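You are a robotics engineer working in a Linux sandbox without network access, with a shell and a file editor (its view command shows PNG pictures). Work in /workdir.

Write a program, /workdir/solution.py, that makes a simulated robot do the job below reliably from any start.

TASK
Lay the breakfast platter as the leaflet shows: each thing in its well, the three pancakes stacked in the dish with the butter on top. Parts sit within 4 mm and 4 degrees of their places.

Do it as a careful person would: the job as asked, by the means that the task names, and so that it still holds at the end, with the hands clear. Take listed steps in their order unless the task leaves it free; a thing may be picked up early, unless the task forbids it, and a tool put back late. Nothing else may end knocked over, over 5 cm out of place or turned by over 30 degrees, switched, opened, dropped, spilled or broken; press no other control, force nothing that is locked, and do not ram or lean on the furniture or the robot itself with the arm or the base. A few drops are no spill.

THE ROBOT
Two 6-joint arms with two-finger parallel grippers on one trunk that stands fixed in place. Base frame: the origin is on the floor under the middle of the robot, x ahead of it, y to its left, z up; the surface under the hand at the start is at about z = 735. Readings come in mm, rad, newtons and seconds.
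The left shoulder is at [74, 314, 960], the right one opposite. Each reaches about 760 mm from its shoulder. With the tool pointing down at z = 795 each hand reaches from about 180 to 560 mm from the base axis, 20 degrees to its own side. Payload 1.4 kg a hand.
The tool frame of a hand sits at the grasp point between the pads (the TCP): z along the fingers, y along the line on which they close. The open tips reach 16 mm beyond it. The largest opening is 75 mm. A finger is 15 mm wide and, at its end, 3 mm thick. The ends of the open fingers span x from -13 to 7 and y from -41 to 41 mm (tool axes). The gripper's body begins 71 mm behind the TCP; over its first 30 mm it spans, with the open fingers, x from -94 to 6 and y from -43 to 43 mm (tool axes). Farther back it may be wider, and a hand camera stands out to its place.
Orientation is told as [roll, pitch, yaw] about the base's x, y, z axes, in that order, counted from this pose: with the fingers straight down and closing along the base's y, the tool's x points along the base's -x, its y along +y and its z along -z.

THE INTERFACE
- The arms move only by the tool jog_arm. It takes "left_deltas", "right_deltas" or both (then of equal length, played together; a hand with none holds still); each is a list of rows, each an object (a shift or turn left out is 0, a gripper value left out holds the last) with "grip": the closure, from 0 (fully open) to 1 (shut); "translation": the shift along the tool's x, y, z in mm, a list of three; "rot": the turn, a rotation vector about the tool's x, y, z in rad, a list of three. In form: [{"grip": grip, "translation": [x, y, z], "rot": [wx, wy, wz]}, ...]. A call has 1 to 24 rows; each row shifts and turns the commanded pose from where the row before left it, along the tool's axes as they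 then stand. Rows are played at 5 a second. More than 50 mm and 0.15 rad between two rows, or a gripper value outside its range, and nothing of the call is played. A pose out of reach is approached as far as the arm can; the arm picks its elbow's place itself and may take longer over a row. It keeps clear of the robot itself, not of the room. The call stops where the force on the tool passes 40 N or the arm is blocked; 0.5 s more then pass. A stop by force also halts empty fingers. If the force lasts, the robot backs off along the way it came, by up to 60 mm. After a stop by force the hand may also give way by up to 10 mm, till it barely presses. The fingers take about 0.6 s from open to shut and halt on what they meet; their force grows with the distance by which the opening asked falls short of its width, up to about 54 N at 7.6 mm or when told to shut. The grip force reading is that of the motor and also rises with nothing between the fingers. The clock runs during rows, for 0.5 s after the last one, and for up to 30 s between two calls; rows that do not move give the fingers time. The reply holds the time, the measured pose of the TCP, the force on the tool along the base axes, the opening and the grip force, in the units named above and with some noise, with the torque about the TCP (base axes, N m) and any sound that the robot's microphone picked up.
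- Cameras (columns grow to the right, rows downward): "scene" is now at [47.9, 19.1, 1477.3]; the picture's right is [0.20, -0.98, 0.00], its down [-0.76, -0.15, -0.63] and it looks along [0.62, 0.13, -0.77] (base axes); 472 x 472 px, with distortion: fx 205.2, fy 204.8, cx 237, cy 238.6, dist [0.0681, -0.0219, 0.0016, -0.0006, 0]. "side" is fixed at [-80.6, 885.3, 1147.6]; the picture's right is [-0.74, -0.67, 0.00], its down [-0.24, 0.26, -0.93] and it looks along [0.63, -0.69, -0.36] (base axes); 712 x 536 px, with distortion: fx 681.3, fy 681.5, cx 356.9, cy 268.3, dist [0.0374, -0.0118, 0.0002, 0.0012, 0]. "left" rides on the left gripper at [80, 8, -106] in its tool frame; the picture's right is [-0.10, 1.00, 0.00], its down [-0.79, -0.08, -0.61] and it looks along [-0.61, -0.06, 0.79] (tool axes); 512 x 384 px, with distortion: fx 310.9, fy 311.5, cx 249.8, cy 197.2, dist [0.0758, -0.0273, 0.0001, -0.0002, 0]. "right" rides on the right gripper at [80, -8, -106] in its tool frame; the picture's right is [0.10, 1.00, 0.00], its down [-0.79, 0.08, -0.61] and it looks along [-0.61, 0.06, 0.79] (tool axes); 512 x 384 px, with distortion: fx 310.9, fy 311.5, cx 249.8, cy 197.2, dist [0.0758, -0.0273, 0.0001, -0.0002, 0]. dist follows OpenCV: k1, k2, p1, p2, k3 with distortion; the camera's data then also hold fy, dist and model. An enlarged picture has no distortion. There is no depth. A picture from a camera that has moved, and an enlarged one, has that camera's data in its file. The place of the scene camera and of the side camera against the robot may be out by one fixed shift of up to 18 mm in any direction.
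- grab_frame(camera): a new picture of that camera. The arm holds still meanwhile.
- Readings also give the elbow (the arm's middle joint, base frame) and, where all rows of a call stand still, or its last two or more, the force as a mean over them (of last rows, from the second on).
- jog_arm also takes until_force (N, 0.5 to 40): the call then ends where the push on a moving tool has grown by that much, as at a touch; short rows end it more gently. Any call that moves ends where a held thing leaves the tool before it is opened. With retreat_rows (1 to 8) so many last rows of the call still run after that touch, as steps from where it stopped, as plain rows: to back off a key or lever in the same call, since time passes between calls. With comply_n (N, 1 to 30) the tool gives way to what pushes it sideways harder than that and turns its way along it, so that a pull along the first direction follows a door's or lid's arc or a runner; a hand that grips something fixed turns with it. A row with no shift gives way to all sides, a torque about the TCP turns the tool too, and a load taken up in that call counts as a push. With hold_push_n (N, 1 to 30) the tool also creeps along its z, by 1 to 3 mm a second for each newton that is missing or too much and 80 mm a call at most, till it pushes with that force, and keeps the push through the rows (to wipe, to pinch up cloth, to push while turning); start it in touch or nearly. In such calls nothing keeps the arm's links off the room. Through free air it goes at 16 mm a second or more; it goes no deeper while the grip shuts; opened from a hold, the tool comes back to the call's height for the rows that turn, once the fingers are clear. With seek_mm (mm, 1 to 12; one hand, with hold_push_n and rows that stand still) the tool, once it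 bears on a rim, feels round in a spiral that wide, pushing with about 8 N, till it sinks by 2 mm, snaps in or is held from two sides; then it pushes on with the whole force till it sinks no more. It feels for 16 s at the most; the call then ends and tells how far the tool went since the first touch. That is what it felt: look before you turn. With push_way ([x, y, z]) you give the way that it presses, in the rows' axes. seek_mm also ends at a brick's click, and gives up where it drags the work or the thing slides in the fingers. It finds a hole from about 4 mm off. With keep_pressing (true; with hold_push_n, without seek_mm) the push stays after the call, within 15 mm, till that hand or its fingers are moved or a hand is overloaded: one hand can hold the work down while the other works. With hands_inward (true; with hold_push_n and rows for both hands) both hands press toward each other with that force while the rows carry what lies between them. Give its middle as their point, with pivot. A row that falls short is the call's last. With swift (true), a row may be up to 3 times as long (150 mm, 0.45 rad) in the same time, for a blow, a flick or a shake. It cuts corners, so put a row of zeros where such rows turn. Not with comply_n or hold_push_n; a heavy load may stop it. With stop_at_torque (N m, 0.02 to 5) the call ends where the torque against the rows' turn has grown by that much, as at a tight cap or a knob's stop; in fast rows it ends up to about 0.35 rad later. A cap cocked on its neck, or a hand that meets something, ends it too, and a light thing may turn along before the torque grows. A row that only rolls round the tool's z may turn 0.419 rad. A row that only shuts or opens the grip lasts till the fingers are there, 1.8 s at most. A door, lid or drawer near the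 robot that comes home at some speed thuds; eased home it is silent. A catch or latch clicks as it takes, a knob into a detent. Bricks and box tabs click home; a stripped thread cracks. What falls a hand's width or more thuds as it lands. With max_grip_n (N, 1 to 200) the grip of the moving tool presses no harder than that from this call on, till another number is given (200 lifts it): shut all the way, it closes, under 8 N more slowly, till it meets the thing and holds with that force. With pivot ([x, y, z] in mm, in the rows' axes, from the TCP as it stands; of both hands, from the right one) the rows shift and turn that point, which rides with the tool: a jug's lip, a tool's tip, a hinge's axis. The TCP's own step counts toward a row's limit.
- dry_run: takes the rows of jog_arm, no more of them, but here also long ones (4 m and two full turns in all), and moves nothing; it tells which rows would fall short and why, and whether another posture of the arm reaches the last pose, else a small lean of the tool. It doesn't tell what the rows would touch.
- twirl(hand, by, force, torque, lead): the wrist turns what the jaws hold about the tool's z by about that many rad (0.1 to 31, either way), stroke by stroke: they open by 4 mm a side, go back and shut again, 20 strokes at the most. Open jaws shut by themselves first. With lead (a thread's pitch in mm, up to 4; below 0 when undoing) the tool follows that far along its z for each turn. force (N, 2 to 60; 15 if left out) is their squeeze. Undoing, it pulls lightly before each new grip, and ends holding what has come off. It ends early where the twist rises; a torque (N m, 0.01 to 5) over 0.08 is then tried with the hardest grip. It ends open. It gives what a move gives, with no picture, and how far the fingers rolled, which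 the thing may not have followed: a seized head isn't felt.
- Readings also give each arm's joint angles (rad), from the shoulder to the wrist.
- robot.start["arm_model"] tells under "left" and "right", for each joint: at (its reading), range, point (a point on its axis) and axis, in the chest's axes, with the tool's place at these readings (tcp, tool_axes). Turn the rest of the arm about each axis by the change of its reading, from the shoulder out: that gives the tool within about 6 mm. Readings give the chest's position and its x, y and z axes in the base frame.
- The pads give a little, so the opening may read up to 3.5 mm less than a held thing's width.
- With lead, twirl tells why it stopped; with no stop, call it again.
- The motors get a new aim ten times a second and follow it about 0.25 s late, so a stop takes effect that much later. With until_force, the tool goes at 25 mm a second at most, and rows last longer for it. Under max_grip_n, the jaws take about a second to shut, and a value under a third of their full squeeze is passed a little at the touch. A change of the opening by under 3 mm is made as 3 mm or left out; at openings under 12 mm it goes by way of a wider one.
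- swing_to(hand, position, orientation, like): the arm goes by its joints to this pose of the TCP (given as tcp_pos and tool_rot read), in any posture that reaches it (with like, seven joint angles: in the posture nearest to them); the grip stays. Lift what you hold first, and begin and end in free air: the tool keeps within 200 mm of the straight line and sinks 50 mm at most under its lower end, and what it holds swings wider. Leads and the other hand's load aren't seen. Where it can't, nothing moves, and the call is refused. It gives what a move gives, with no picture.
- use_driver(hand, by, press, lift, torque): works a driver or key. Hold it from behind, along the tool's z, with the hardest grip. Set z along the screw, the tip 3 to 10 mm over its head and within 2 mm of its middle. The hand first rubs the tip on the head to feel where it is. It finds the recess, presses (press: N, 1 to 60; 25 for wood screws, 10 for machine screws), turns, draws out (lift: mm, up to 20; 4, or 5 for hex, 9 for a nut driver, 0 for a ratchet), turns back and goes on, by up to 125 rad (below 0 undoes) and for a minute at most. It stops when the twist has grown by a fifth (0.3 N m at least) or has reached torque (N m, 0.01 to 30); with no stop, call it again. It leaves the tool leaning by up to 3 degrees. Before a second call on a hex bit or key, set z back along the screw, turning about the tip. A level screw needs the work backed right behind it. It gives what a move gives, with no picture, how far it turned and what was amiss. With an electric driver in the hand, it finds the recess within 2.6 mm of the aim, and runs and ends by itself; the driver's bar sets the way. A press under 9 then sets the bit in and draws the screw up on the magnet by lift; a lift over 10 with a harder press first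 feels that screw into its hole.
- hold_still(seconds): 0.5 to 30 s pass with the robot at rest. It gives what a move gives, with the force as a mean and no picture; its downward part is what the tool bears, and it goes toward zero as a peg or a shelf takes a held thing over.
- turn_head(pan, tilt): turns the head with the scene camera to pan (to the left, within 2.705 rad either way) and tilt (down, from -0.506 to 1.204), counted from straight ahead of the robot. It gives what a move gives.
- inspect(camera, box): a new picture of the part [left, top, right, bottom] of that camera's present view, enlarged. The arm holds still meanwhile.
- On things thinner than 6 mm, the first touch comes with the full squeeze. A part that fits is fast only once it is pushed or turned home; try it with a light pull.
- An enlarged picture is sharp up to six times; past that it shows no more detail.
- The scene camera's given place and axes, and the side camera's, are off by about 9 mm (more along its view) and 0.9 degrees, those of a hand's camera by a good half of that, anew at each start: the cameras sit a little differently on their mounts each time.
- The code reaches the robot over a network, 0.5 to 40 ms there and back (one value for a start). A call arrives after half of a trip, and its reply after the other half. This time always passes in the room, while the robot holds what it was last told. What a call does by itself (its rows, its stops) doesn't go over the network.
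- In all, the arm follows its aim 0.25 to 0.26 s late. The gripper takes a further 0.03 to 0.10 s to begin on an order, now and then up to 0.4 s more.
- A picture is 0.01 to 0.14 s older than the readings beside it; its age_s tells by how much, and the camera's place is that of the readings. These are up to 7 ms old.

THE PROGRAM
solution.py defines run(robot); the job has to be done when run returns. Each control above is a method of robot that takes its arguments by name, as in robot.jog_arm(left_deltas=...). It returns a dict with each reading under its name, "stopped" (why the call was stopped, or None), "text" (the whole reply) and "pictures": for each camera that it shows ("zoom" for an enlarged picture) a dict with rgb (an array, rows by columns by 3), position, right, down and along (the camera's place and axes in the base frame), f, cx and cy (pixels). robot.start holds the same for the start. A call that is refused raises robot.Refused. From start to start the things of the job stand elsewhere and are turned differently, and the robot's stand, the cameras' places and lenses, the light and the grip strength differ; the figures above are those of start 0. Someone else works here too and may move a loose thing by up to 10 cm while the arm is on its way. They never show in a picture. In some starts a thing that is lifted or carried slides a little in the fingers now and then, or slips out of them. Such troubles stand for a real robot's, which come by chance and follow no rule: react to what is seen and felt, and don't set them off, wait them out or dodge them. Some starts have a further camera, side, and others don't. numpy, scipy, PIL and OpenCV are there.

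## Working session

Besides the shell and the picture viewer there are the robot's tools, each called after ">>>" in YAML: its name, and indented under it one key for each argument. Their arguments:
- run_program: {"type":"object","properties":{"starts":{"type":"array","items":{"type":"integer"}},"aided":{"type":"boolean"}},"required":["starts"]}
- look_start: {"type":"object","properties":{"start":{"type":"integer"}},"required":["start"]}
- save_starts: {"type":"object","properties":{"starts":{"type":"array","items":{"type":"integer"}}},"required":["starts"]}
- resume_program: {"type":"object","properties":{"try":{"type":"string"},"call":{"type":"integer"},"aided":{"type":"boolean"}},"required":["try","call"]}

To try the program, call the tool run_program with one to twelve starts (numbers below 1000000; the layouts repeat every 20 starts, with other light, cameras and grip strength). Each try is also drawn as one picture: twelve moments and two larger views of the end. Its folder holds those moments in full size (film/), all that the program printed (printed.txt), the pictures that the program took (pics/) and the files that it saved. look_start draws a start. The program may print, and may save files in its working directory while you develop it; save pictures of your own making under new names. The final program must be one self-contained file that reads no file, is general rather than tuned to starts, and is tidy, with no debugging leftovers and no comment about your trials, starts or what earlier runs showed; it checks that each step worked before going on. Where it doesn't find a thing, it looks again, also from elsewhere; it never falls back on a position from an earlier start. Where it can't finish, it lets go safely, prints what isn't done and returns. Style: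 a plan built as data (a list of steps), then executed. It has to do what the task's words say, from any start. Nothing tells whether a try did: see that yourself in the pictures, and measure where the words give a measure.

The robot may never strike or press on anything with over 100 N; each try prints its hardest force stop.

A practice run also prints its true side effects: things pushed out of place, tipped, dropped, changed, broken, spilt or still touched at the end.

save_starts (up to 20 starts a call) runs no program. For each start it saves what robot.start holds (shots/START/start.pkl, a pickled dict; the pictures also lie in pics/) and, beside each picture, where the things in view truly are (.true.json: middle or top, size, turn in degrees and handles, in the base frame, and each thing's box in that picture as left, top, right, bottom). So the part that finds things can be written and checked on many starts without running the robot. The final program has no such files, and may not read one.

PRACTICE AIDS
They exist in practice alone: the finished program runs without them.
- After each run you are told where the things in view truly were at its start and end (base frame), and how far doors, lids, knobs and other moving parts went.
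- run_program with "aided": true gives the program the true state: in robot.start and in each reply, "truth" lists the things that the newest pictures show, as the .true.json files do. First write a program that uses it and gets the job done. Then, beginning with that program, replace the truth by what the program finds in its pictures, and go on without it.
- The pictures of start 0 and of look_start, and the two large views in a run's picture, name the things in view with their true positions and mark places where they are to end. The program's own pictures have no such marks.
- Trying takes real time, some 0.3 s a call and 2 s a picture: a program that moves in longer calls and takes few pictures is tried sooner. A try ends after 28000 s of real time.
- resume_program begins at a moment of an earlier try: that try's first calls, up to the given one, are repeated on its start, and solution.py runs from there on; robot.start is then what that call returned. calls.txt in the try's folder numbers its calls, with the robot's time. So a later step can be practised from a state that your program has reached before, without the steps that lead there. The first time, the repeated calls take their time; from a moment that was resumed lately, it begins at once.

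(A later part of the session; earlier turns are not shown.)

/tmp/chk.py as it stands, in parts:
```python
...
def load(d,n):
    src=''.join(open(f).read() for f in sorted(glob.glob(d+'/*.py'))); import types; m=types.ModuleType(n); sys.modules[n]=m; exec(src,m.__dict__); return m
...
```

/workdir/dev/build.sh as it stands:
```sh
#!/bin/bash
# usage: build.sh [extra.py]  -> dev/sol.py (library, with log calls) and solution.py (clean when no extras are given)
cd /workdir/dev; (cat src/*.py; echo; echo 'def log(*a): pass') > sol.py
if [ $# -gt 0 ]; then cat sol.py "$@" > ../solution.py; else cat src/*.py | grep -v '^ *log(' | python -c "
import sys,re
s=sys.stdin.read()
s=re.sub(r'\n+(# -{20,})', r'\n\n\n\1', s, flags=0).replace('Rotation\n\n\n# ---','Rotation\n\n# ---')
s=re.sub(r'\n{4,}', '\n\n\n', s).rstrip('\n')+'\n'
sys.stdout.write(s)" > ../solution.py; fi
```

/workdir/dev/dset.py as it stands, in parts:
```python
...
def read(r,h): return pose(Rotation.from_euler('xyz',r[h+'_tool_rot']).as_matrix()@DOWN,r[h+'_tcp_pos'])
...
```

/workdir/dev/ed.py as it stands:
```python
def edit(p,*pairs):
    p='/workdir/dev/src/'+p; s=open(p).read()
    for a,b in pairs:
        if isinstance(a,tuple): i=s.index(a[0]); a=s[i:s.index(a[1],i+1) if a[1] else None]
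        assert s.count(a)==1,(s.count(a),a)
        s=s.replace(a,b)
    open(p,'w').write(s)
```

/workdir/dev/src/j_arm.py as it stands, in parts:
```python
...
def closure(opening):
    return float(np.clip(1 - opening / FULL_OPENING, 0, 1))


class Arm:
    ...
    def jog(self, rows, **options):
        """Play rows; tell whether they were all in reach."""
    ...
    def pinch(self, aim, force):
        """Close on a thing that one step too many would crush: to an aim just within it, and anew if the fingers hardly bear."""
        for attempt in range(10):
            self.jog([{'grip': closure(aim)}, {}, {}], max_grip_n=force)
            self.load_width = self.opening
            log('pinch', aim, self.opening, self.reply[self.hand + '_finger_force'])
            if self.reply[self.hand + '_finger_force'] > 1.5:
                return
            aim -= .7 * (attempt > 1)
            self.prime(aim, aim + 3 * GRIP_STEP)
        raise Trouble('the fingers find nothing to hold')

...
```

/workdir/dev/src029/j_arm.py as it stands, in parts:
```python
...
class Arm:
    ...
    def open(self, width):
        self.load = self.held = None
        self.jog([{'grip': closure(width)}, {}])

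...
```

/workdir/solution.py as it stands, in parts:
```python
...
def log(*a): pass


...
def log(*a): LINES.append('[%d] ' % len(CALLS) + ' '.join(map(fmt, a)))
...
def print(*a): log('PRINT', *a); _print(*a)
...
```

>>> run_program:
  starts: [134,106,101,109,86]

```text
start 134: the program ran to its end; ended at 543 s after 260 calls; force stops 0; side effects: none; picture: runs/052_start134/film.png
truly, at the start (base frame, mm): breakfast platter middle [365.0, 25.0, 742.0], turned -90.0 degrees; blue pancake dish middle [460.0, 418.0, 756.0], turned -29.0 degrees; mini pancake middle [308.0, 429.0, 755.0], turned -90.0 degrees; mini pancake middle [252.0, 318.0, 755.0], turned 63.0 degrees; mini pancake middle [197.0, 431.0, 755.0], turned 103.0 degrees; butter cube middle [200.0, 250.0, 750.0], turned -172.0 degrees; white egg cup middle [377.0, 270.0, 762.0], turned -90.0 degrees; boiled egg middle [537.0, 235.0, 755.0], turned 110.0 degrees; blue coffee cup middle [466.0, -245.0, 772.0], turned -122.0 degrees; corked syrup cruet middle [342.0, -417.0, 788.0], turned 111.0 degrees; white jam pot middle [463.0, -424.0, 763.0], turned -157.0 degrees; jam pot lid middle [244.0, -415.0, 756.0], turned -1.0 degrees; rolled red napkin middle [319.0, -211.0, 759.0], turned 89.0 degrees; dessert fork middle [320.0, -281.0, 751.0], turned -88.0 degrees; egg spoon middle [287.0, -330.0, 751.0], turned -94.0 degrees; green prep board middle [350.0, -304.0, 739.0], turned -92.0 degrees
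truly, at the end (base frame, mm): breakfast platter middle [365.0, 25.0, 742.0], turned -90.0 degrees; blue pancake dish middle [460.0, 418.0, 756.0], turned -29.0 degrees; mini pancake middle [308.0, 429.0, 755.0], turned -90.0 degrees; mini pancake middle [252.0, 318.0, 755.0], turned 63.0 degrees; mini pancake middle [197.0, 431.0, 755.0], turned 103.0 degrees; butter cube middle [224.0, 116.0, 742.0], turned 90.0 degrees; white egg cup middle [377.0, 270.0, 762.0], turned -90.0 degrees; boiled egg middle [537.0, 235.0, 755.0], turned 110.0 degrees; blue coffee cup middle [466.0, -245.0, 772.0], turned -122.0 degrees; corked syrup cruet middle [342.0, -417.0, 788.0], turned 111.0 degrees; white jam pot middle [463.0, -424.0, 763.0], turned -157.0 degrees; jam pot lid middle [244.0, -415.0, 756.0], turned -1.0 degrees; rolled red napkin middle [319.0, -211.0, 759.0], turned 89.0 degrees; dessert fork middle [320.0, -281.0, 751.0], turned -88.0 degrees; egg spoon middle [287.0, -330.0, 751.0], turned -94.0 degrees; green prep board middle [345.0, 354.0, 746.0], turned -90.0 degrees
the left arm stopped: stopped in row 3 (left hand): the held thing left the tool; the commanded pose is now the measured one
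The platter is laid.

start 106: the program ran to its end; ended at 556 s after 268 calls; force stops 0; side effects: none; picture: runs/052_start106/film.png
truly, at the start (base frame, mm): breakfast platter middle [465.0, -25.0, 742.0], turned -90.0 degrees; blue pancake dish middle [601.0, 408.0, 756.0], turned 72.0 degrees; mini pancake middle [414.0, 379.0, 755.0], turned -93.0 degrees; mini pancake middle [400.0, 246.0, 755.0], turned 88.0 degrees; mini pancake middle [295.0, 219.0, 755.0], turned 85.0 degrees; butter cube middle [485.0, 366.0, 750.0], turned 164.0 degrees; white egg cup middle [476.0, 217.0, 762.0], turned -93.0 degrees; boiled egg middle [562.0, 219.0, 774.0], turned -93.0 degrees; blue coffee cup middle [600.0, -291.0, 772.0], turned 16.0 degrees; corked syrup cruet middle [567.0, -373.0, 788.0], turned -90.0 degrees; white jam pot middle [546.0, -450.0, 763.0], turned 120.0 degrees; jam pot lid middle [393.0, -454.0, 756.0], turned -25.0 degrees; rolled red napkin middle [399.0, -242.0, 759.0], turned 92.0 degrees; dessert fork middle [429.0, -299.0, 751.0], turned 87.0 degrees; egg spoon middle [383.0, -381.0, 751.0], turned -92.0 degrees; pump collar middle [560.0, 564.0, 744.0], turned -90.0 degrees
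truly, at the end (base frame, mm): breakfast platter middle [465.0, -25.0, 742.0], turned -90.0 degrees; blue pancake dish middle [601.0, 408.0, 756.0], turned 72.0 degrees; mini pancake middle [414.0, 379.0, 755.0], turned -93.0 degrees; mini pancake middle [400.0, 246.0, 755.0], turned 88.0 degrees; mini pancake middle [295.0, 219.0, 755.0], turned 85.0 degrees; butter cube middle [455.0, 296.0, 750.0], turned 91.0 degrees; white egg cup middle [476.0, 217.0, 762.0], turned -93.0 degrees; boiled egg middle [562.0, 219.0, 774.0], turned -93.0 degrees; blue coffee cup middle [600.0, -291.0, 772.0], turned 16.0 degrees; corked syrup cruet middle [567.0, -373.0, 788.0], turned -90.0 degrees; white jam pot middle [546.0, -450.0, 763.0], turned 120.0 degrees; jam pot lid middle [393.0, -454.0, 756.0], turned -25.0 degrees; rolled red napkin middle [399.0, -242.0, 759.0], turned 92.0 degrees; dessert fork middle [429.0, -299.0, 751.0], turned 87.0 degrees; egg spoon middle [383.0, -381.0, 751.0], turned -92.0 degrees; green prep board middle [445.0, -353.0, 739.0], turned -90.0 degrees
the left arm stopped: stopped in row 3 (left hand): the held thing left the tool; the commanded pose is now the measured one
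the left arm stopped: stopped in row 3 (left hand): the held thing left the tool; the commanded pose is now the measured one
The platter is laid.

start 101: the program ran to its end; ended at 572 s after 282 calls; force stops 0; side effects: none; picture: runs/052_start101/film.png
truly, at the start (base frame, mm): breakfast platter middle [415.0, 25.0, 742.0], turned -90.0 degrees; blue pancake dish middle [497.0, 385.0, 756.0], turned -48.0 degrees; mini pancake middle [347.0, 433.0, 755.0], turned -93.0 degrees; mini pancake middle [335.0, 341.0, 755.0], turned -23.0 degrees; mini pancake middle [261.0, 487.0, 754.0], turned -85.0 degrees; butter cube middle [246.0, 271.0, 750.0], turned 105.0 degrees; white egg cup middle [431.0, 251.0, 762.0], turned 62.0 degrees; boiled egg middle [340.0, 221.0, 763.0], turned 46.0 degrees; blue coffee cup middle [515.0, -236.0, 772.0], turned -122.0 degrees; corked syrup cruet middle [391.0, -386.0, 788.0], turned 31.0 degrees; white jam pot middle [547.0, -413.0, 763.0], turned -60.0 degrees; jam pot lid middle [322.0, -392.0, 756.0], turned 85.0 degrees; rolled red napkin middle [341.0, -206.0, 759.0], turned -92.0 degrees; dessert fork middle [339.0, -266.0, 751.0], turned -90.0 degrees; egg spoon middle [337.0, -322.0, 751.0], turned -94.0 degrees; green prep board middle [381.0, 357.0, 746.0], turned -93.0 degrees
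truly, at the end (base frame, mm): breakfast platter middle [415.0, 25.0, 742.0], turned -90.0 degrees; blue pancake dish middle [497.0, 385.0, 756.0], turned -48.0 degrees; mini pancake middle [347.0, 433.0, 755.0], turned -93.0 degrees; mini pancake middle [335.0, 341.0, 755.0], turned -23.0 degrees; mini pancake middle [261.0, 487.0, 754.0], turned -85.0 degrees; butter cube middle [245.0, 227.0, 742.0], turned 89.0 degrees; white egg cup middle [431.0, 251.0, 762.0], turned 62.0 degrees; boiled egg middle [340.0, 221.0, 763.0], turned 46.0 degrees; blue coffee cup middle [515.0, -236.0, 772.0], turned -122.0 degrees; corked syrup cruet middle [391.0, -386.0, 788.0], turned 31.0 degrees; white jam pot middle [547.0, -413.0, 763.0], turned -60.0 degrees; jam pot lid middle [322.0, -392.0, 756.0], turned 85.0 degrees; rolled red napkin middle [341.0, -206.0, 759.0], turned -92.0 degrees; dessert fork middle [339.0, -266.0, 751.0], turned -90.0 degrees; egg spoon middle [337.0, -322.0, 751.0], turned -94.0 degrees; green prep board middle [381.0, 357.0, 746.0], turned -93.0 degrees
the left arm stopped: stopped in row 3 (left hand): the held thing left the tool; the commanded pose is now the measured one
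the left arm stopped: stopped in row 3 (left hand): the held thing left the tool; the commanded pose is now the measured one
The platter is laid.

start 109: the program ran to its end; ended at 558 s after 267 calls; force stops 0; side effects: none; picture: runs/052_start109/film.png
truly, at the start (base frame, mm): breakfast platter middle [406.0, -32.0, 742.0], turned -91.0 degrees; blue pancake dish middle [480.0, 434.0, 755.0], turned -152.0 degrees; mini pancake middle [351.0, 377.0, 755.0], turned -89.0 degrees; mini pancake middle [345.0, 231.0, 755.0], turned 123.0 degrees; mini pancake middle [263.0, 362.0, 755.0], turned 51.0 degrees; butter cube middle [251.0, 203.0, 750.0], turned -27.0 degrees; white egg cup middle [535.0, 195.0, 762.0], turned -97.0 degrees; boiled egg middle [436.0, 276.0, 770.0], turned -176.0 degrees; blue coffee cup middle [511.0, -291.0, 772.0], turned -121.0 degrees; corked syrup cruet middle [626.0, -416.0, 756.0], turned -89.0 degrees; white jam pot middle [488.0, -394.0, 763.0], turned 174.0 degrees; jam pot lid middle [399.0, -456.0, 756.0], turned 157.0 degrees; rolled red napkin middle [336.0, -263.0, 759.0], turned -91.0 degrees; dessert fork middle [335.0, -323.0, 751.0], turned -89.0 degrees; egg spoon middle [334.0, -379.0, 751.0], turned -93.0 degrees; green prep board middle [397.0, -352.0, 739.0], turned -91.0 degrees
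truly, at the end (base frame, mm): breakfast platter middle [406.0, -32.0, 742.0], turned -91.0 degrees; blue pancake dish middle [480.0, 434.0, 755.0], turned -152.0 degrees; mini pancake middle [351.0, 377.0, 755.0], turned -89.0 degrees; mini pancake middle [345.0, 231.0, 755.0], turned 123.0 degrees; mini pancake middle [263.0, 362.0, 755.0], turned 51.0 degrees; butter cube middle [247.0, 159.0, 742.0], turned 1.0 degrees; white egg cup middle [535.0, 195.0, 762.0], turned -97.0 degrees; boiled egg middle [436.0, 276.0, 770.0], turned -176.0 degrees; blue coffee cup middle [511.0, -291.0, 772.0], turned -121.0 degrees; corked syrup cruet middle [626.0, -416.0, 756.0], turned -89.0 degrees; white jam pot middle [488.0, -394.0, 763.0], turned 174.0 degrees; jam pot lid middle [399.0, -456.0, 756.0], turned 157.0 degrees; rolled red napkin middle [336.0, -263.0, 759.0], turned -91.0 degrees; dessert fork middle [335.0, -323.0, 751.0], turned -89.0 degrees; egg spoon middle [334.0, -379.0, 751.0], turned -93.0 degrees; green prep board middle [397.0, -352.0, 739.0], turned -91.0 degrees
the left arm stopped: stopped in row 3 (left hand): the held thing left the tool; the commanded pose is now the measured one
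The platter is laid.

start 86: the program ran to its end; ended at 535 s after 276 calls; force stops 0; side effects: none; picture: runs/052_start86/film.png
truly, at the start (base frame, mm): breakfast platter middle [465.0, -25.0, 742.0], turned -90.0 degrees; blue pancake dish middle [601.0, 408.0, 756.0], turned 72.0 degrees; mini pancake middle [414.0, 379.0, 755.0], turned -93.0 degrees; mini pancake middle [400.0, 246.0, 755.0], turned 88.0 degrees; mini pancake middle [295.0, 219.0, 755.0], turned 85.0 degrees; butter cube middle [485.0, 366.0, 750.0], turned 164.0 degrees; white egg cup middle [476.0, 217.0, 762.0], turned -93.0 degrees; boiled egg middle [562.0, 219.0, 774.0], turned -93.0 degrees; blue coffee cup middle [600.0, -291.0, 772.0], turned 16.0 degrees; corked syrup cruet middle [567.0, -373.0, 788.0], turned -90.0 degrees; white jam pot middle [546.0, -450.0, 763.0], turned 120.0 degrees; jam pot lid middle [393.0, -454.0, 756.0], turned -25.0 degrees; rolled red napkin middle [399.0, -242.0, 759.0], turned 92.0 degrees; dessert fork middle [429.0, -299.0, 751.0], turned 87.0 degrees; egg spoon middle [383.0, -381.0, 751.0], turned -92.0 degrees; green prep board middle [448.0, 303.0, 746.0], turned -93.0 degrees
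truly, at the end (base frame, mm): breakfast platter middle [465.0, -25.0, 742.0], turned -90.0 degrees; blue pancake dish middle [601.0, 408.0, 756.0], turned 72.0 degrees; mini pancake middle [414.0, 379.0, 755.0], turned -93.0 degrees; mini pancake middle [344.0, 263.0, 755.0], turned 90.0 degrees; mini pancake middle [295.0, 219.0, 755.0], turned 85.0 degrees; butter cube middle [454.0, 295.0, 750.0], turned -180.0 degrees; white egg cup middle [476.0, 217.0, 762.0], turned -93.0 degrees; boiled egg middle [562.0, 219.0, 774.0], turned -93.0 degrees; blue coffee cup middle [600.0, -291.0, 772.0], turned 16.0 degrees; corked syrup cruet middle [567.0, -373.0, 788.0], turned -90.0 degrees; white jam pot middle [546.0, -450.0, 763.0], turned 120.0 degrees; jam pot lid middle [393.0, -454.0, 756.0], turned -25.0 degrees; rolled red napkin middle [399.0, -242.0, 759.0], turned 92.0 degrees; dessert fork middle [429.0, -299.0, 751.0], turned 87.0 degrees; egg spoon middle [383.0, -381.0, 751.0], turned -92.0 degrees; green prep board middle [445.0, -353.0, 739.0], turned -90.0 degrees
The platter is laid.
```

```bash
cd /workdir; cp dev/clean046.py solution.py; python - <<'EOF'
import pickle,glob
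for run in sorted(glob.glob('runs/052_*/calls.pkl')):
    st,C=pickle.load(open(run,'rb'))
    for i,(n,k,r) in enumerate(C):
        if r.get('stopped'):
            o=[]
            for j in range(i-3,i+2):
                n,k,r=C[j]; rows=k.get('left_deltas',[])
                o.append('%d rows%d %s max%s %s/%s%s'%(j,len(rows),['%.1f'%(75*(1-x['grip'])) for x in rows if 'grip' in x],k.get('max_grip_n'),r.get('left_opening'),r.get('left_finger_force'),' STOP' if r.get('stopped') else ''))
            print(run[14:17],' | '.join(o))
for s in (134,106,101,109,86):
    print(s,' '.join('/'.join(l.split()[3:5]) for l in open('runs/052_start%d/log.txt'%s) if 'pinch' in l))
EOF
```

```text
101 91 rows10 ['45.2'] maxNone 44.9/0.1 | 92 rows8 [] maxNone 44.9/0.0 | 93 rows5 [] maxNone 44.9/0.0 | 94 rows3 ['21.2'] max1 21.4/1.4 STOP | 95 rows2 ['35.4'] maxNone 35.3/0.0
101 102 rows9 ['45.2'] maxNone 44.9/0.1 | 103 rows7 [] maxNone 44.9/0.1 | 104 rows5 [] maxNone 44.9/0.1 | 105 rows3 ['21.2'] max1 21.4/2.2 STOP | 106 rows2 ['35.4'] maxNone 35.3/0.0
106 78 rows5 [] maxNone 45.1/0.1 | 79 rows5 [] maxNone 45.1/0.1 | 80 rows5 [] maxNone 45.1/0.0 | 81 rows3 ['21.2'] max1 21.2/2.6 STOP | 82 rows2 ['35.2'] maxNone 35.4/0.1
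106 93 rows5 [] maxNone 45.1/0.1 | 94 rows5 [] maxNone 45.1/0.2 | 95 rows5 [] maxNone 45.1/0.1 | 96 rows3 ['21.2'] max1 21.2/2.3 STOP | 97 rows2 ['35.2'] maxNone 35.4/0.1
109 233 rows7 [] maxNone 45.0/0.1 | 234 rows5 [] maxNone 45.0/0.1 | 235 rows5 [] maxNone 45.0/0.0 | 236 rows3 ['21.2'] max1 21.3/2.4 STOP | 237 rows2 ['35.3'] maxNone 35.4/0.1
134 169 rows5 [] maxNone 45.6/0.0 | 170 rows5 [] maxNone 45.6/0.1 | 171 rows5 [] maxNone 45.6/0.0 | 172 rows3 ['21.2'] max1 19.8/11.0 STOP | 173 rows2 ['33.8'] maxNone 33.8/0.0
134 20.80/4.60 20.80/5.60 21.10/2.80 20.80/4.50 20.80/5.70 22.00/1.20 20.80/4.80 21.10/2.70 20.80/4.40 21.10/2.30
106 20.70/5.00 20.60/5.40 21.80/0.40 20.60/5.40 21.10/2.40 20.70/4.70 21.20/1.90 20.70/4.40 20.60/5.10
101 21.40/2.20 20.80/4.60 21.10/2.60 20.80/4.30 21.10/2.40 20.80/4.40 21.10/2.30 20.80/4.00
109 21.00/6.20 21.30/2.40 20.70/4.20 20.70/4.90 20.70/4.70 21.90/1.10 20.70/4.40 20.70/5.20 21.30/2.50 20.70/3.50
86 20.90/4.90 20.60/5.20 21.20/2.90 20.90/4.40 20.60/5.40 21.20/2.90 20.90/4.20 21.20/3.10 20.90/4.40 20.60/5.30
```

```bash
cd /workdir; python - <<'EOF'
import pickle,glob,numpy as np
np.set_printoptions(precision=1,suppress=True)
for run in sorted(glob.glob('runs/052_*/calls.pkl')):
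    st,C=pickle.load(open(run,'rb')); dts=[]
    for i,(n,k,r) in enumerate(C):
        if k.get('max_grip_n')==1:
            dts.append('%.1f%s'%(r['time']-C[i-1][2]['time'],'*' if r.get('stopped') else ''))
        if r.get('stopped'):
            p=lambda j: np.array(C[j][2]['left_tcp_pos'])
            print(run[14:17],p(i)-p(i-1),p(i+1)-p(i-1),C[i-1][2]['left_contact_force'],r['left_contact_force'])
    print(*dts)
EOF
```

```text
101 [0.2 0.  0. ] [ 0.1 -0.1  0. ] [-1.2, -0.1, -0.2] [-0.7, 0.4, 0.8]
101 [ 0.  -0.1  0.1] [0.2 0.2 0. ] [-0.8, 0.6, 0.5] [0.3, 1.5, -0.8]
2.3 2.4* 2.3* 2.5 2.3 2.5 2.3 2.7 2.3 2.5
106 [0.1 0.1 0.2] [-0.1  0.5  0.2] [-1.0, 0.0, 1.2] [-0.8, -0.1, -0.4]
106 [ 0.2 -0.2  0.1] [0.4 0.7 0.1] [-0.7, 0.3, -0.9] [-1.1, -0.1, 0.0]
2.3* 2.4* 2.5 2.5 2.4 1.5 2.6 2.5 2.6 2.6 2.5
109 [0.4 0.5 0.1] [0.1 0.2 0. ] [0.2, 0.0, -0.3] [-2.6, 1.6, -1.0]
2.6 2.5 2.5 2.6 2.6 2.3 1.5 2.5 2.4 2.5* 2.5
134 [0.  0.  0.1] [-0.3 -0.2  0. ] [0.1, -0.5, -0.7] [-0.1, -0.6, -0.1]
2.6 2.7 2.5 2.5 2.5 2.4* 2.3 1.5 2.3 2.5 2.3
2.5 2.6 2.5 2.5 2.5 2.6 2.6 2.3 2.6 2.5
```

```bash
cd /workdir/dev; cat > /tmp/e1.py <<'EOF'
import sys; sys.path.insert(0,'/workdir/dev')
from ed import edit
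edit('j_arm.py', ('''            self.jog([{'grip': closure(aim)}, {}, {}], max_grip_n=force)
''', '''            with suppress(Trouble):     # so light a touch may be told as a load that was lost; the fingers' force decides
                self.jog([{'grip': closure(aim)}, {}, {}], max_grip_n=force)
'''))
EOF
python /tmp/e1.py; bash build.sh; awk 'length>130' ../solution.py; python -c "import ast;ast.parse(open('/workdir/solution.py').read())"; grep -c "log(" ../solution.py; grep -n "log(" ../solution.py; cp ../solution.py clean053.py; rm -rf src053; cp -r src src053
```

```text
1
308:        self.tone = np.log(cv2.GaussianBlur(self.rgb.astype(np.float32), (0, 0), .7) + 10) @ TONE_AXES
```

>>> run_program:
  starts: [140,142,143,144,145,147,149,154]

```text
start 140: the program ran to its end; ended at 1460 s after 658 calls; force stops 0; side effects: none; picture: runs/053_start140/film.png
truly, at the start (base frame, mm): breakfast platter middle [465.0, 125.0, 742.0], turned -90.0 degrees; blue pancake dish middle [618.0, 548.0, 755.0], turned -99.0 degrees; mini pancake middle [324.0, 535.0, 755.0], turned -53.0 degrees; mini pancake middle [404.0, 396.0, 755.0], turned 53.0 degrees; mini pancake middle [305.0, 440.0, 755.0], turned -10.0 degrees; butter cube middle [603.0, 435.0, 750.0], turned 167.0 degrees; white egg cup middle [497.0, 367.0, 762.0], turned 127.0 degrees; boiled egg middle [613.0, 311.0, 755.0], turned 69.0 degrees; blue coffee cup middle [596.0, -161.0, 772.0], turned 1.0 degrees; corked syrup cruet middle [678.0, -249.0, 756.0], turned 97.0 degrees; white jam pot middle [515.0, -293.0, 763.0], turned -92.0 degrees; jam pot lid middle [369.0, -317.0, 756.0], turned -123.0 degrees; rolled red napkin middle [391.0, -112.0, 759.0], turned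 -92.0 degrees; dessert fork middle [388.0, -172.0, 751.0], turned -90.0 degrees; egg spoon middle [386.0, -227.0, 751.0], turned -94.0 degrees; wooden crank knob middle [560.0, -490.0, 753.0], turned -90.0 degrees
truly, at the end (base frame, mm): breakfast platter middle [465.0, 125.0, 742.0], turned -90.0 degrees; blue pancake dish middle [425.0, 126.0, 758.0], turned -95.0 degrees; mini pancake middle [424.0, 124.0, 811.0], turned 51.0 degrees; mini pancake middle [425.0, 125.0, 763.0], turned 50.0 degrees; mini pancake middle [424.0, 124.0, 787.0], turned 87.0 degrees; butter cube middle [424.0, 126.0, 830.0], turned 90.0 degrees; white egg cup middle [526.0, -9.0, 764.0], turned 172.0 degrees; boiled egg middle [526.0, -9.0, 800.0], turned 172.0 degrees; blue coffee cup middle [402.0, -26.0, 774.0], turned -90.0 degrees; corked syrup cruet middle [538.0, 83.0, 790.0], turned 133.0 degrees; white jam pot middle [538.0, 165.0, 765.0], turned -29.0 degrees; jam pot lid middle [537.0, 165.0, 792.0], turned -144.0 degrees; rolled red napkin middle [443.0, 270.0, 761.0], turned -90.0 degrees; dessert fork middle [435.0, 219.0, 753.0], turned -90.0 degrees; egg spoon middle [435.0, 37.0, 753.0], turned -91.0 degrees; green prep board middle [445.0, 453.0, 746.0], turned -90.0 degrees
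egg: the left arm stopped: stopped in row 7 (left hand): the held thing left the tool; the commanded pose is now the measured one
The platter is laid.

start 142: the program ran to its end; ended at 1387 s after 636 calls; force stops 0; side effects: none; picture: runs/053_start142/film.png
truly, at the start (base frame, mm): breakfast platter middle [413.0, 66.0, 742.0], turned -90.0 degrees; blue pancake dish middle [489.0, 510.0, 756.0], turned 67.0 degrees; mini pancake middle [357.0, 477.0, 755.0], turned -90.0 degrees; mini pancake middle [350.0, 385.0, 755.0], turned -20.0 degrees; mini pancake middle [261.0, 503.0, 755.0], turned 27.0 degrees; butter cube middle [270.0, 368.0, 750.0], turned -80.0 degrees; white egg cup middle [458.0, 344.0, 762.0], turned -178.0 degrees; boiled egg middle [580.0, 197.0, 755.0], turned -79.0 degrees; blue coffee cup middle [511.0, -196.0, 772.0], turned 175.0 degrees; corked syrup cruet middle [469.0, -281.0, 788.0], turned -21.0 degrees; white jam pot middle [542.0, -358.0, 763.0], turned 86.0 degrees; jam pot lid middle [304.0, -361.0, 756.0], turned -66.0 degrees; rolled red napkin middle [297.0, -175.0, 759.0], turned -94.0 degrees; dessert fork middle [327.0, -227.0, 751.0], turned -88.0 degrees; egg spoon middle [327.0, -283.0, 751.0], turned -92.0 degrees; wooden crank knob middle [510.0, -540.0, 753.0], turned -90.0 degrees
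truly, at the end (base frame, mm): breakfast platter middle [413.0, 66.0, 742.0], turned -90.0 degrees; blue pancake dish middle [373.0, 67.0, 758.0], turned 72.0 degrees; mini pancake middle [373.0, 66.0, 787.0], turned 35.0 degrees; mini pancake middle [373.0, 67.0, 763.0], turned -18.0 degrees; mini pancake middle [373.0, 65.0, 811.0], turned 21.0 degrees; butter cube middle [373.0, 65.0, 830.0], turned 90.0 degrees; white egg cup middle [476.0, -67.0, 764.0], turned -1.0 degrees; boiled egg middle [476.0, -67.0, 801.0], turned -98.0 degrees; blue coffee cup middle [351.0, -85.0, 774.0], turned -88.0 degrees; corked syrup cruet middle [486.0, 25.0, 790.0], turned 28.0 degrees; white jam pot middle [486.0, 107.0, 765.0], turned -167.0 degrees; jam pot lid middle [487.0, 107.0, 792.0], turned 54.0 degrees; rolled red napkin middle [391.0, 212.0, 762.0], turned -90.0 degrees; dessert fork middle [384.0, 160.0, 753.0], turned -89.0 degrees; egg spoon middle [385.0, -21.0, 753.0], turned -89.0 degrees; green prep board middle [395.0, 403.0, 746.0], turned -90.0 degrees
The platter is laid.

start 143: the program ran to its end; ended at 1395 s after 617 calls; force stops 0; side effects: none; picture: runs/053_start143/film.png
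truly, at the start (base frame, mm): breakfast platter middle [465.0, 75.0, 742.0], turned -90.0 degrees; blue pancake dish middle [562.0, 459.0, 756.0], turned 156.0 degrees; mini pancake middle [409.0, 492.0, 755.0], turned 91.0 degrees; mini pancake middle [380.0, 339.0, 755.0], turned 163.0 degrees; mini pancake middle [301.0, 503.0, 755.0], turned 152.0 degrees; butter cube middle [270.0, 347.0, 747.0], turned -100.0 degrees; white egg cup middle [501.0, 301.0, 762.0], turned -13.0 degrees; boiled egg middle [296.0, 266.0, 755.0], turned -94.0 degrees; blue coffee cup middle [557.0, -186.0, 772.0], turned -117.0 degrees; corked syrup cruet middle [499.0, -284.0, 788.0], turned -177.0 degrees; white jam pot middle [591.0, -350.0, 763.0], turned -43.0 degrees; jam pot lid middle [363.0, -361.0, 756.0], turned 126.0 degrees; rolled red napkin middle [381.0, -170.0, 759.0], turned -87.0 degrees; dessert fork middle [384.0, -230.0, 751.0], turned -85.0 degrees; egg spoon middle [386.0, -286.0, 751.0], turned -89.0 degrees; green prep board middle [445.0, 403.0, 746.0], turned -90.0 degrees
truly, at the end (base frame, mm): breakfast platter middle [465.0, 75.0, 742.0], turned -90.0 degrees; blue pancake dish middle [424.0, 76.0, 758.0], turned 149.0 degrees; mini pancake middle [424.0, 75.0, 787.0], turned 89.0 degrees; mini pancake middle [427.0, 73.0, 763.0], turned 164.0 degrees; mini pancake middle [427.0, 75.0, 811.0], turned -159.0 degrees; butter cube middle [426.0, 75.0, 830.0], turned 0.0 degrees; white egg cup middle [527.0, -59.0, 764.0], turned -60.0 degrees; boiled egg middle [527.0, -59.0, 800.0], turned -2.0 degrees; blue coffee cup middle [401.0, -76.0, 774.0], turned -91.0 degrees; corked syrup cruet middle [538.0, 32.0, 790.0], turned 132.0 degrees;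 white jam pot middle [538.0, 114.0, 765.0], turned 88.0 degrees; jam pot lid middle [537.0, 114.0, 792.0], turned -96.0 degrees; rolled red napkin middle [446.0, 223.0, 761.0], turned -90.0 degrees; dessert fork middle [437.0, 167.0, 753.0], turned -89.0 degrees; egg spoon middle [435.0, -14.0, 753.0], turned -90.0 degrees; green prep board middle [445.0, 403.0, 746.0], turned -90.0 degrees
The platter is laid.

start 144: the program ran to its end; ended at 1292 s after 584 calls; force stops 0; side effects: breakfast pancake1 broken; picture: runs/053_start144/film.png
truly, at the start (base frame, mm): breakfast platter middle [365.0, 75.0, 742.0], turned -90.0 degrees; blue pancake dish middle [433.0, 445.0, 756.0], turned -90.0 degrees; mini pancake middle [311.0, 506.0, 755.0], turned 139.0 degrees; mini pancake middle [300.0, 385.0, 755.0], turned -20.0 degrees; mini pancake middle [198.0, 413.0, 755.0], turned -3.0 degrees; butter cube middle [195.0, 308.0, 750.0], turned -170.0 degrees; white egg cup middle [380.0, 305.0, 762.0], turned -102.0 degrees; boiled egg middle [299.0, 272.0, 767.0], turned 45.0 degrees; blue coffee cup middle [454.0, -164.0, 772.0], turned -21.0 degrees; corked syrup cruet middle [580.0, -318.0, 756.0], turned -79.0 degrees; white jam pot middle [404.0, -386.0, 761.0], turned -141.0 degrees; jam pot lid middle [309.0, -307.0, 756.0], turned 40.0 degrees; rolled red napkin middle [306.0, -175.0, 759.0], turned -98.0 degrees; dessert fork middle [274.0, -234.0, 751.0], turned -85.0 degrees; egg spoon middle [211.0, -399.0, 751.0], turned 176.0 degrees; green prep board middle [345.0, 403.0, 746.0], turned -90.0 degrees
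truly, at the end (base frame, mm): breakfast platter middle [365.0, 75.0, 742.0], turned -90.0 degrees; blue pancake dish middle [325.0, 76.0, 758.0], turned -84.0 degrees; mini pancake middle [327.0, 75.0, 811.0], turned 149.0 degrees; mini pancake middle [326.0, 75.0, 763.0], turned -14.0 degrees; mini pancake middle [327.0, 75.0, 787.0], turned 22.0 degrees; butter cube middle [326.0, 75.0, 830.0], turned 180.0 degrees; white egg cup middle [426.0, -60.0, 764.0], turned 60.0 degrees; boiled egg middle [426.0, -60.0, 801.0], turned 158.0 degrees; blue coffee cup middle [302.0, -76.0, 774.0], turned -90.0 degrees; corked syrup cruet middle [438.0, 32.0, 790.0], turned -149.0 degrees; white jam pot middle [438.0, 114.0, 765.0], turned 16.0 degrees; jam pot lid middle [438.0, 113.0, 792.0], turned 142.0 degrees; rolled red napkin middle [343.0, 221.0, 762.0], turned -90.0 degrees; dessert fork middle [336.0, 166.0, 753.0], turned -90.0 degrees; egg spoon middle [337.0, -13.0, 753.0], turned -89.0 degrees; green prep board middle [345.0, 403.0, 746.0], turned -90.0 degrees
pot: the right arm stopped: stopped in row 6 (right hand): the held thing left the tool; the commanded pose is now the measured one
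The platter is laid.

start 145: the program ran to its end; ended at 2146 s after 1041 calls; force stops 0; side effects: none; picture: runs/053_start145/film.png
truly, at the start (base frame, mm): breakfast platter middle [515.0, 25.0, 742.0], turned -90.0 degrees; blue pancake dish middle [644.0, 439.0, 756.0], turned -55.0 degrees; mini pancake middle [345.0, 310.0, 755.0], turned -172.0 degrees; mini pancake middle [567.0, 245.0, 755.0], turned -91.0 degrees; mini pancake middle [381.0, 440.0, 755.0], turned -166.0 degrees; butter cube middle [321.0, 398.0, 747.0], turned 91.0 degrees; white egg cup middle [484.0, 250.0, 762.0], turned 180.0 degrees; boiled egg middle [375.0, 215.0, 762.0], turned -36.0 degrees; blue coffee cup middle [615.0, -246.0, 772.0], turned -157.0 degrees; corked syrup cruet middle [718.0, -431.0, 756.0], turned 91.0 degrees; white jam pot middle [551.0, -341.0, 763.0], turned -140.0 degrees; jam pot lid middle [448.0, -412.0, 756.0], turned -11.0 degrees; rolled red napkin middle [425.0, -213.0, 759.0], turned -89.0 degrees; dessert fork middle [456.0, -270.0, 751.0], turned 78.0 degrees; egg spoon middle [340.0, -364.0, 751.0], turned 173.0 degrees; green prep board middle [488.0, -300.0, 739.0], turned -89.0 degrees
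truly, at the end (base frame, mm): breakfast platter middle [515.0, 25.0, 742.0], turned -90.0 degrees; blue pancake dish middle [476.0, 26.0, 758.0], turned -79.0 degrees; mini pancake middle [474.0, 25.0, 787.0], turned -60.0 degrees; mini pancake middle [475.0, 25.0, 763.0], turned 100.0 degrees; mini pancake middle [474.0, 24.0, 811.0], turned -66.0 degrees; butter cube middle [474.0, 25.0, 830.0], turned -180.0 degrees; white egg cup middle [577.0, -110.0, 764.0], turned 23.0 degrees; boiled egg middle [576.0, -110.0, 801.0], turned -19.0 degrees; blue coffee cup middle [452.0, -126.0, 774.0], turned -91.0 degrees; corked syrup cruet middle [588.0, -17.0, 790.0], turned 68.0 degrees; white jam pot middle [590.0, 64.0, 765.0], turned -90.0 degrees; jam pot lid middle [590.0, 63.0, 792.0], turned 65.0 degrees; rolled red napkin middle [493.0, 171.0, 762.0], turned 90.0 degrees; dessert fork middle [456.0, -271.0, 753.0], turned 11.0 degrees; egg spoon middle [486.0, -62.0, 753.0], turned -90.0 degrees; green prep board middle [495.0, 353.0, 746.0], turned -90.0 degrees
butter: the left arm stopped: stopped in row 7 (left hand): the held thing left the tool; the commanded pose is now the measured one
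cruet: the fingers did not get down around the cruet
napkin: the left arm stopped: stopped in row 12 (left hand): the held thing left the tool; the commanded pose is now the measured one
fork: the right arm stopped: stopped in row 6 (right hand): the held thing left the tool; the commanded pose is now the measured one
fork: no way to move the fork
fork: no way to move the fork
fork: no way to move the fork
fork: no way to move the fork
fork: no way to move the fork
fork: no way to move the fork
fork: no way to move the fork
fork: no way to move the fork
fork: no way to move the fork
fork: no way to move the fork
fork: no way to move the fork
fork: no way to move the fork
fork: no way to move the fork
fork: no way to move the fork
Not in its place: fork

start 147: the program ran to its end; ended at 1798 s after 850 calls; force stops 0; side effects: none; picture: runs/053_start147/film.png
truly, at the start (base frame, mm): breakfast platter middle [365.0, 75.0, 742.0], turned -90.0 degrees; blue pancake dish middle [458.0, 502.0, 756.0], turned 63.0 degrees; mini pancake middle [316.0, 481.0, 755.0], turned -90.0 degrees; mini pancake middle [316.0, 357.0, 755.0], turned 16.0 degrees; mini pancake middle [225.0, 447.0, 755.0], turned 175.0 degrees; butter cube middle [183.0, 286.0, 747.0], turned -173.0 degrees; white egg cup middle [387.0, 324.0, 762.0], turned -90.0 degrees; boiled egg middle [486.0, 265.0, 758.0], turned 165.0 degrees; blue coffee cup middle [472.0, -213.0, 772.0], turned -85.0 degrees; corked syrup cruet middle [447.0, -371.0, 788.0], turned 130.0 degrees; white jam pot middle [410.0, -297.0, 763.0], turned -180.0 degrees; jam pot lid middle [342.0, -377.0, 755.0], turned -116.0 degrees; rolled red napkin middle [344.0, -157.0, 759.0], turned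 76.0 degrees; dessert fork middle [291.0, -221.0, 751.0], turned -91.0 degrees; egg spoon middle [238.0, -318.0, 751.0], turned 24.0 degrees; green prep board middle [354.0, 407.0, 746.0], turned -90.0 degrees
truly, at the end (base frame, mm): breakfast platter middle [365.0, 75.0, 742.0], turned -90.0 degrees; blue pancake dish middle [324.0, 75.0, 758.0], turned 52.0 degrees; mini pancake middle [325.0, 75.0, 811.0], turned -78.0 degrees; mini pancake middle [325.0, 74.0, 763.0], turned 15.0 degrees; mini pancake middle [325.0, 74.0, 787.0], turned 168.0 degrees; butter cube middle [324.0, 74.0, 830.0], turned -90.0 degrees; white egg cup middle [426.0, -59.0, 764.0], turned 84.0 degrees; boiled egg middle [427.0, -59.0, 800.0], turned -6.0 degrees; blue coffee cup middle [301.0, -75.0, 774.0], turned -90.0 degrees; corked syrup cruet middle [439.0, 32.0, 790.0], turned 29.0 degrees; white jam pot middle [439.0, 114.0, 765.0], turned -76.0 degrees; jam pot lid middle [439.0, 113.0, 792.0], turned 24.0 degrees; rolled red napkin middle [343.0, 222.0, 761.0], turned 90.0 degrees; dessert fork middle [338.0, 167.0, 753.0], turned -90.0 degrees; egg spoon middle [238.0, -337.0, 755.0], turned 87.0 degrees; green prep board middle [354.0, 407.0, 746.0], turned -90.0 degrees
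egg: the left arm stopped: stopped in row 8 (left hand): the held thing left the tool; the commanded pose is now the measured one
spoon: the right arm stopped: stopped in row 7 (right hand): the held thing left the tool; the commanded pose is now the measured one
spoon: no way to move the spoon
spoon: no way to move the spoon
spoon: no way to move the spoon
spoon: no way to move the spoon
spoon: no way to move the spoon
spoon: no way to move the spoon
spoon: no way to move the spoon
spoon: no way to move the spoon
spoon: no way to move the spoon
spoon: no way to move the spoon
spoon: no way to move the spoon
spoon: no way to move the spoon
spoon: no way to move the spoon
spoon: no way to move the spoon
Not in its place: spoon

start 149: the program ran to its end; ended at 1748 s after 788 calls; force stops 0; side effects: none; picture: runs/053_start149/film.png
truly, at the start (base frame, mm): breakfast platter middle [406.0, -32.0, 742.0], turned -90.0 degrees; blue pancake dish middle [480.0, 434.0, 755.0], turned -152.0 degrees; mini pancake middle [351.0, 377.0, 755.0], turned -89.0 degrees; mini pancake middle [345.0, 232.0, 755.0], turned 123.0 degrees; mini pancake middle [263.0, 362.0, 755.0], turned 51.0 degrees; butter cube middle [251.0, 203.0, 750.0], turned -27.0 degrees; white egg cup middle [534.0, 196.0, 762.0], turned -97.0 degrees; boiled egg middle [436.0, 277.0, 770.0], turned -176.0 degrees; blue coffee cup middle [511.0, -290.0, 772.0], turned -121.0 degrees; corked syrup cruet middle [626.0, -416.0, 756.0], turned -89.0 degrees; white jam pot middle [488.0, -393.0, 763.0], turned 175.0 degrees; jam pot lid middle [399.0, -456.0, 756.0], turned 157.0 degrees; rolled red napkin middle [336.0, -263.0, 759.0], turned -91.0 degrees; dessert fork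 middle [335.0, -323.0, 751.0], turned -89.0 degrees; egg spoon middle [334.0, -379.0, 751.0], turned -93.0 degrees; green prep board middle [397.0, -352.0, 739.0], turned -91.0 degrees
truly, at the end (base frame, mm): breakfast platter middle [406.0, -32.0, 742.0], turned -90.0 degrees; blue pancake dish middle [365.0, -33.0, 758.0], turned 87.0 degrees; mini pancake middle [365.0, -33.0, 811.0], turned -27.0 degrees; mini pancake middle [366.0, -33.0, 763.0], turned 142.0 degrees; mini pancake middle [365.0, -32.0, 787.0], turned 114.0 degrees; butter cube middle [365.0, -33.0, 830.0], turned -91.0 degrees; white egg cup middle [467.0, -167.0, 764.0], turned -39.0 degrees; boiled egg middle [467.0, -167.0, 801.0], turned -163.0 degrees; blue coffee cup middle [341.0, -182.0, 774.0], turned -90.0 degrees; corked syrup cruet middle [478.0, -75.0, 790.0], turned 112.0 degrees; white jam pot middle [478.0, 7.0, 765.0], turned -94.0 degrees; jam pot lid middle [478.0, 7.0, 792.0], turned -21.0 degrees; rolled red napkin middle [387.0, 113.0, 762.0], turned -90.0 degrees; dessert fork middle [378.0, 60.0, 753.0], turned -91.0 degrees; egg spoon middle [376.0, -120.0, 753.0], turned -90.0 degrees; green prep board middle [397.0, -352.0, 739.0], turned -91.0 degrees
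egg: the right arm stopped: stopped in row 7 (right hand): the held thing left the tool; the commanded pose is now the measured one
egg cup: the egg is not where it was
egg cup: no way to move the egg cup
egg cup: no way to move the egg cup
egg cup: no way to move the egg cup
egg cup: no way to move the egg cup
egg cup: the egg cup is not where it was
egg cup: the egg cup is not where it was
egg cup: the egg cup is not where it was
egg cup: the egg cup is not where it was
egg cup: no way to move the egg cup
egg cup: no way to move the egg cup
egg cup: no way to move the egg cup
egg cup: the fingers did not close on the egg cup as expected
egg cup: no way to move the egg cup
egg cup: no way to move the egg cup
Not in its place: egg cup, egg

start 154: the program ran to its end; ended at 1275 s after 566 calls; force stops 0; side effects: none; picture: runs/053_start154/film.png
truly, at the start (base frame, mm): breakfast platter middle [365.0, 25.0, 742.0], turned -90.0 degrees; blue pancake dish middle [460.0, 418.0, 756.0], turned -29.0 degrees; mini pancake middle [308.0, 429.0, 755.0], turned -90.0 degrees; mini pancake middle [252.0, 318.0, 755.0], turned 63.0 degrees; mini pancake middle [197.0, 431.0, 755.0], turned 103.0 degrees; butter cube middle [200.0, 250.0, 750.0], turned -172.0 degrees; white egg cup middle [377.0, 270.0, 762.0], turned -90.0 degrees; boiled egg middle [537.0, 235.0, 755.0], turned 110.0 degrees; blue coffee cup middle [466.0, -245.0, 772.0], turned -122.0 degrees; corked syrup cruet middle [342.0, -417.0, 788.0], turned 111.0 degrees; white jam pot middle [463.0, -424.0, 763.0], turned -157.0 degrees; jam pot lid middle [244.0, -415.0, 756.0], turned -1.0 degrees; rolled red napkin middle [319.0, -211.0, 759.0], turned 89.0 degrees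; dessert fork middle [320.0, -281.0, 751.0], turned -88.0 degrees; egg spoon middle [287.0, -330.0, 751.0], turned -94.0 degrees; green prep board middle [350.0, -304.0, 739.0], turned -92.0 degrees
truly, at the end (base frame, mm): breakfast platter middle [365.0, 25.0, 742.0], turned -90.0 degrees; blue pancake dish middle [324.0, 26.0, 758.0], turned 110.0 degrees; mini pancake middle [323.0, 24.0, 787.0], turned 9.0 degrees; mini pancake middle [324.0, 25.0, 763.0], turned -161.0 degrees; mini pancake middle [324.0, 25.0, 811.0], turned 110.0 degrees; butter cube middle [326.0, 26.0, 830.0], turned 180.0 degrees; white egg cup middle [428.0, -109.0, 764.0], turned 166.0 degrees; boiled egg middle [428.0, -109.0, 800.0], turned 46.0 degrees; blue coffee cup middle [302.0, -124.0, 774.0], turned -89.0 degrees; corked syrup cruet middle [438.0, -17.0, 790.0], turned -148.0 degrees; white jam pot middle [438.0, 64.0, 765.0], turned -65.0 degrees; jam pot lid middle [438.0, 63.0, 792.0], turned 83.0 degrees; rolled red napkin middle [343.0, 170.0, 761.0], turned 90.0 degrees; dessert fork middle [337.0, 117.0, 753.0], turned -90.0 degrees; egg spoon middle [336.0, -63.0, 753.0], turned -90.0 degrees; green prep board middle [345.0, 354.0, 746.0], turned -90.0 degrees
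The platter is laid.
```

```bash
cd /workdir
cat dev/seq.py; for s in 145 147; do ls runs/053_start$s/pics/*.png | grep -v zoom | tail -6 | xargs -n1 basename | tr '\n' ' '; echo; done; python - <<'EOF'
import glob,cv2,numpy as np
ims=[]
for s in (145,147):
    f=[x for x in sorted(glob.glob('/workdir/runs/053_start%d/pics/*.png'%s),key=lambda x:int(x.split('/')[-1].split('_')[0])) if 'zoom' not in x][-3:]
    ims.append(np.hstack([cv2.resize(cv2.imread(x),(440,330)) for x in f]))
cv2.imwrite('/workdir/pics/fall053.png',np.vstack(ims))
EOF
```

```text
import sys,glob,json,numpy as np,cv2
from PIL import Image,ImageDraw
import sol as S
d=glob.glob(f'/workdir/runs/{sys.argv[1]}*')[0]; tiles=[]
def view(p):
    return S.View(dict(json.load(open(p[:-4]+'.json')),rgb=np.array(Image.open(p).convert('RGB'))),'scene')
ps=sorted(glob.glob(d+'/pics/*_zoom.png'),key=lambda p:int(p.split('/')[-1].split('_')[0]))
groups=[ps[i:i+6] for i in range(0,len(ps),6)]
print(len(groups),[g[0].split('/')[-1].split('_')[0] for g in groups])
T=None
for g in groups[int(sys.argv[2]):int(sys.argv[3])]:
    v=S.mosaic([view(p) for p in g])
    if T is None: T=S.search_platter(v,S.pose(p=(430,0,750.)),200,.26)
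    c=v.project(T[:3,3]+(0,0,25)); w=int(300/v.mm_per_pixel(T[:3,3])); h=int(w*.55)
    im=Image.fromarray(v.rgb.clip(0,255).astype(np.uint8)).crop((int(c[0]-w),int(c[1]-h),int(c[0]+w),int(c[1]+h))).resize((480,264),Image.LANCZOS)
    ImageDraw.Draw(im).text((3,3),g[0].split('/')[-1],fill='yellow'); tiles.append(im)
n=3; sh=Image.new('RGB',(480*n,264*((len(tiles)+n-1)//n)))
for i,t in enumerate(tiles): sh.paste(t,(480*(i%n),264*(i//n)))
sh.save(f'/workdir/pics/seq.png')
971_right.png 973_right.png 984_right.png 986_right.png 996_right.png 998_right.png 
882_right.png 884_right.png 893_right.png 896_right.png 905_right.png 907_right.png 
```

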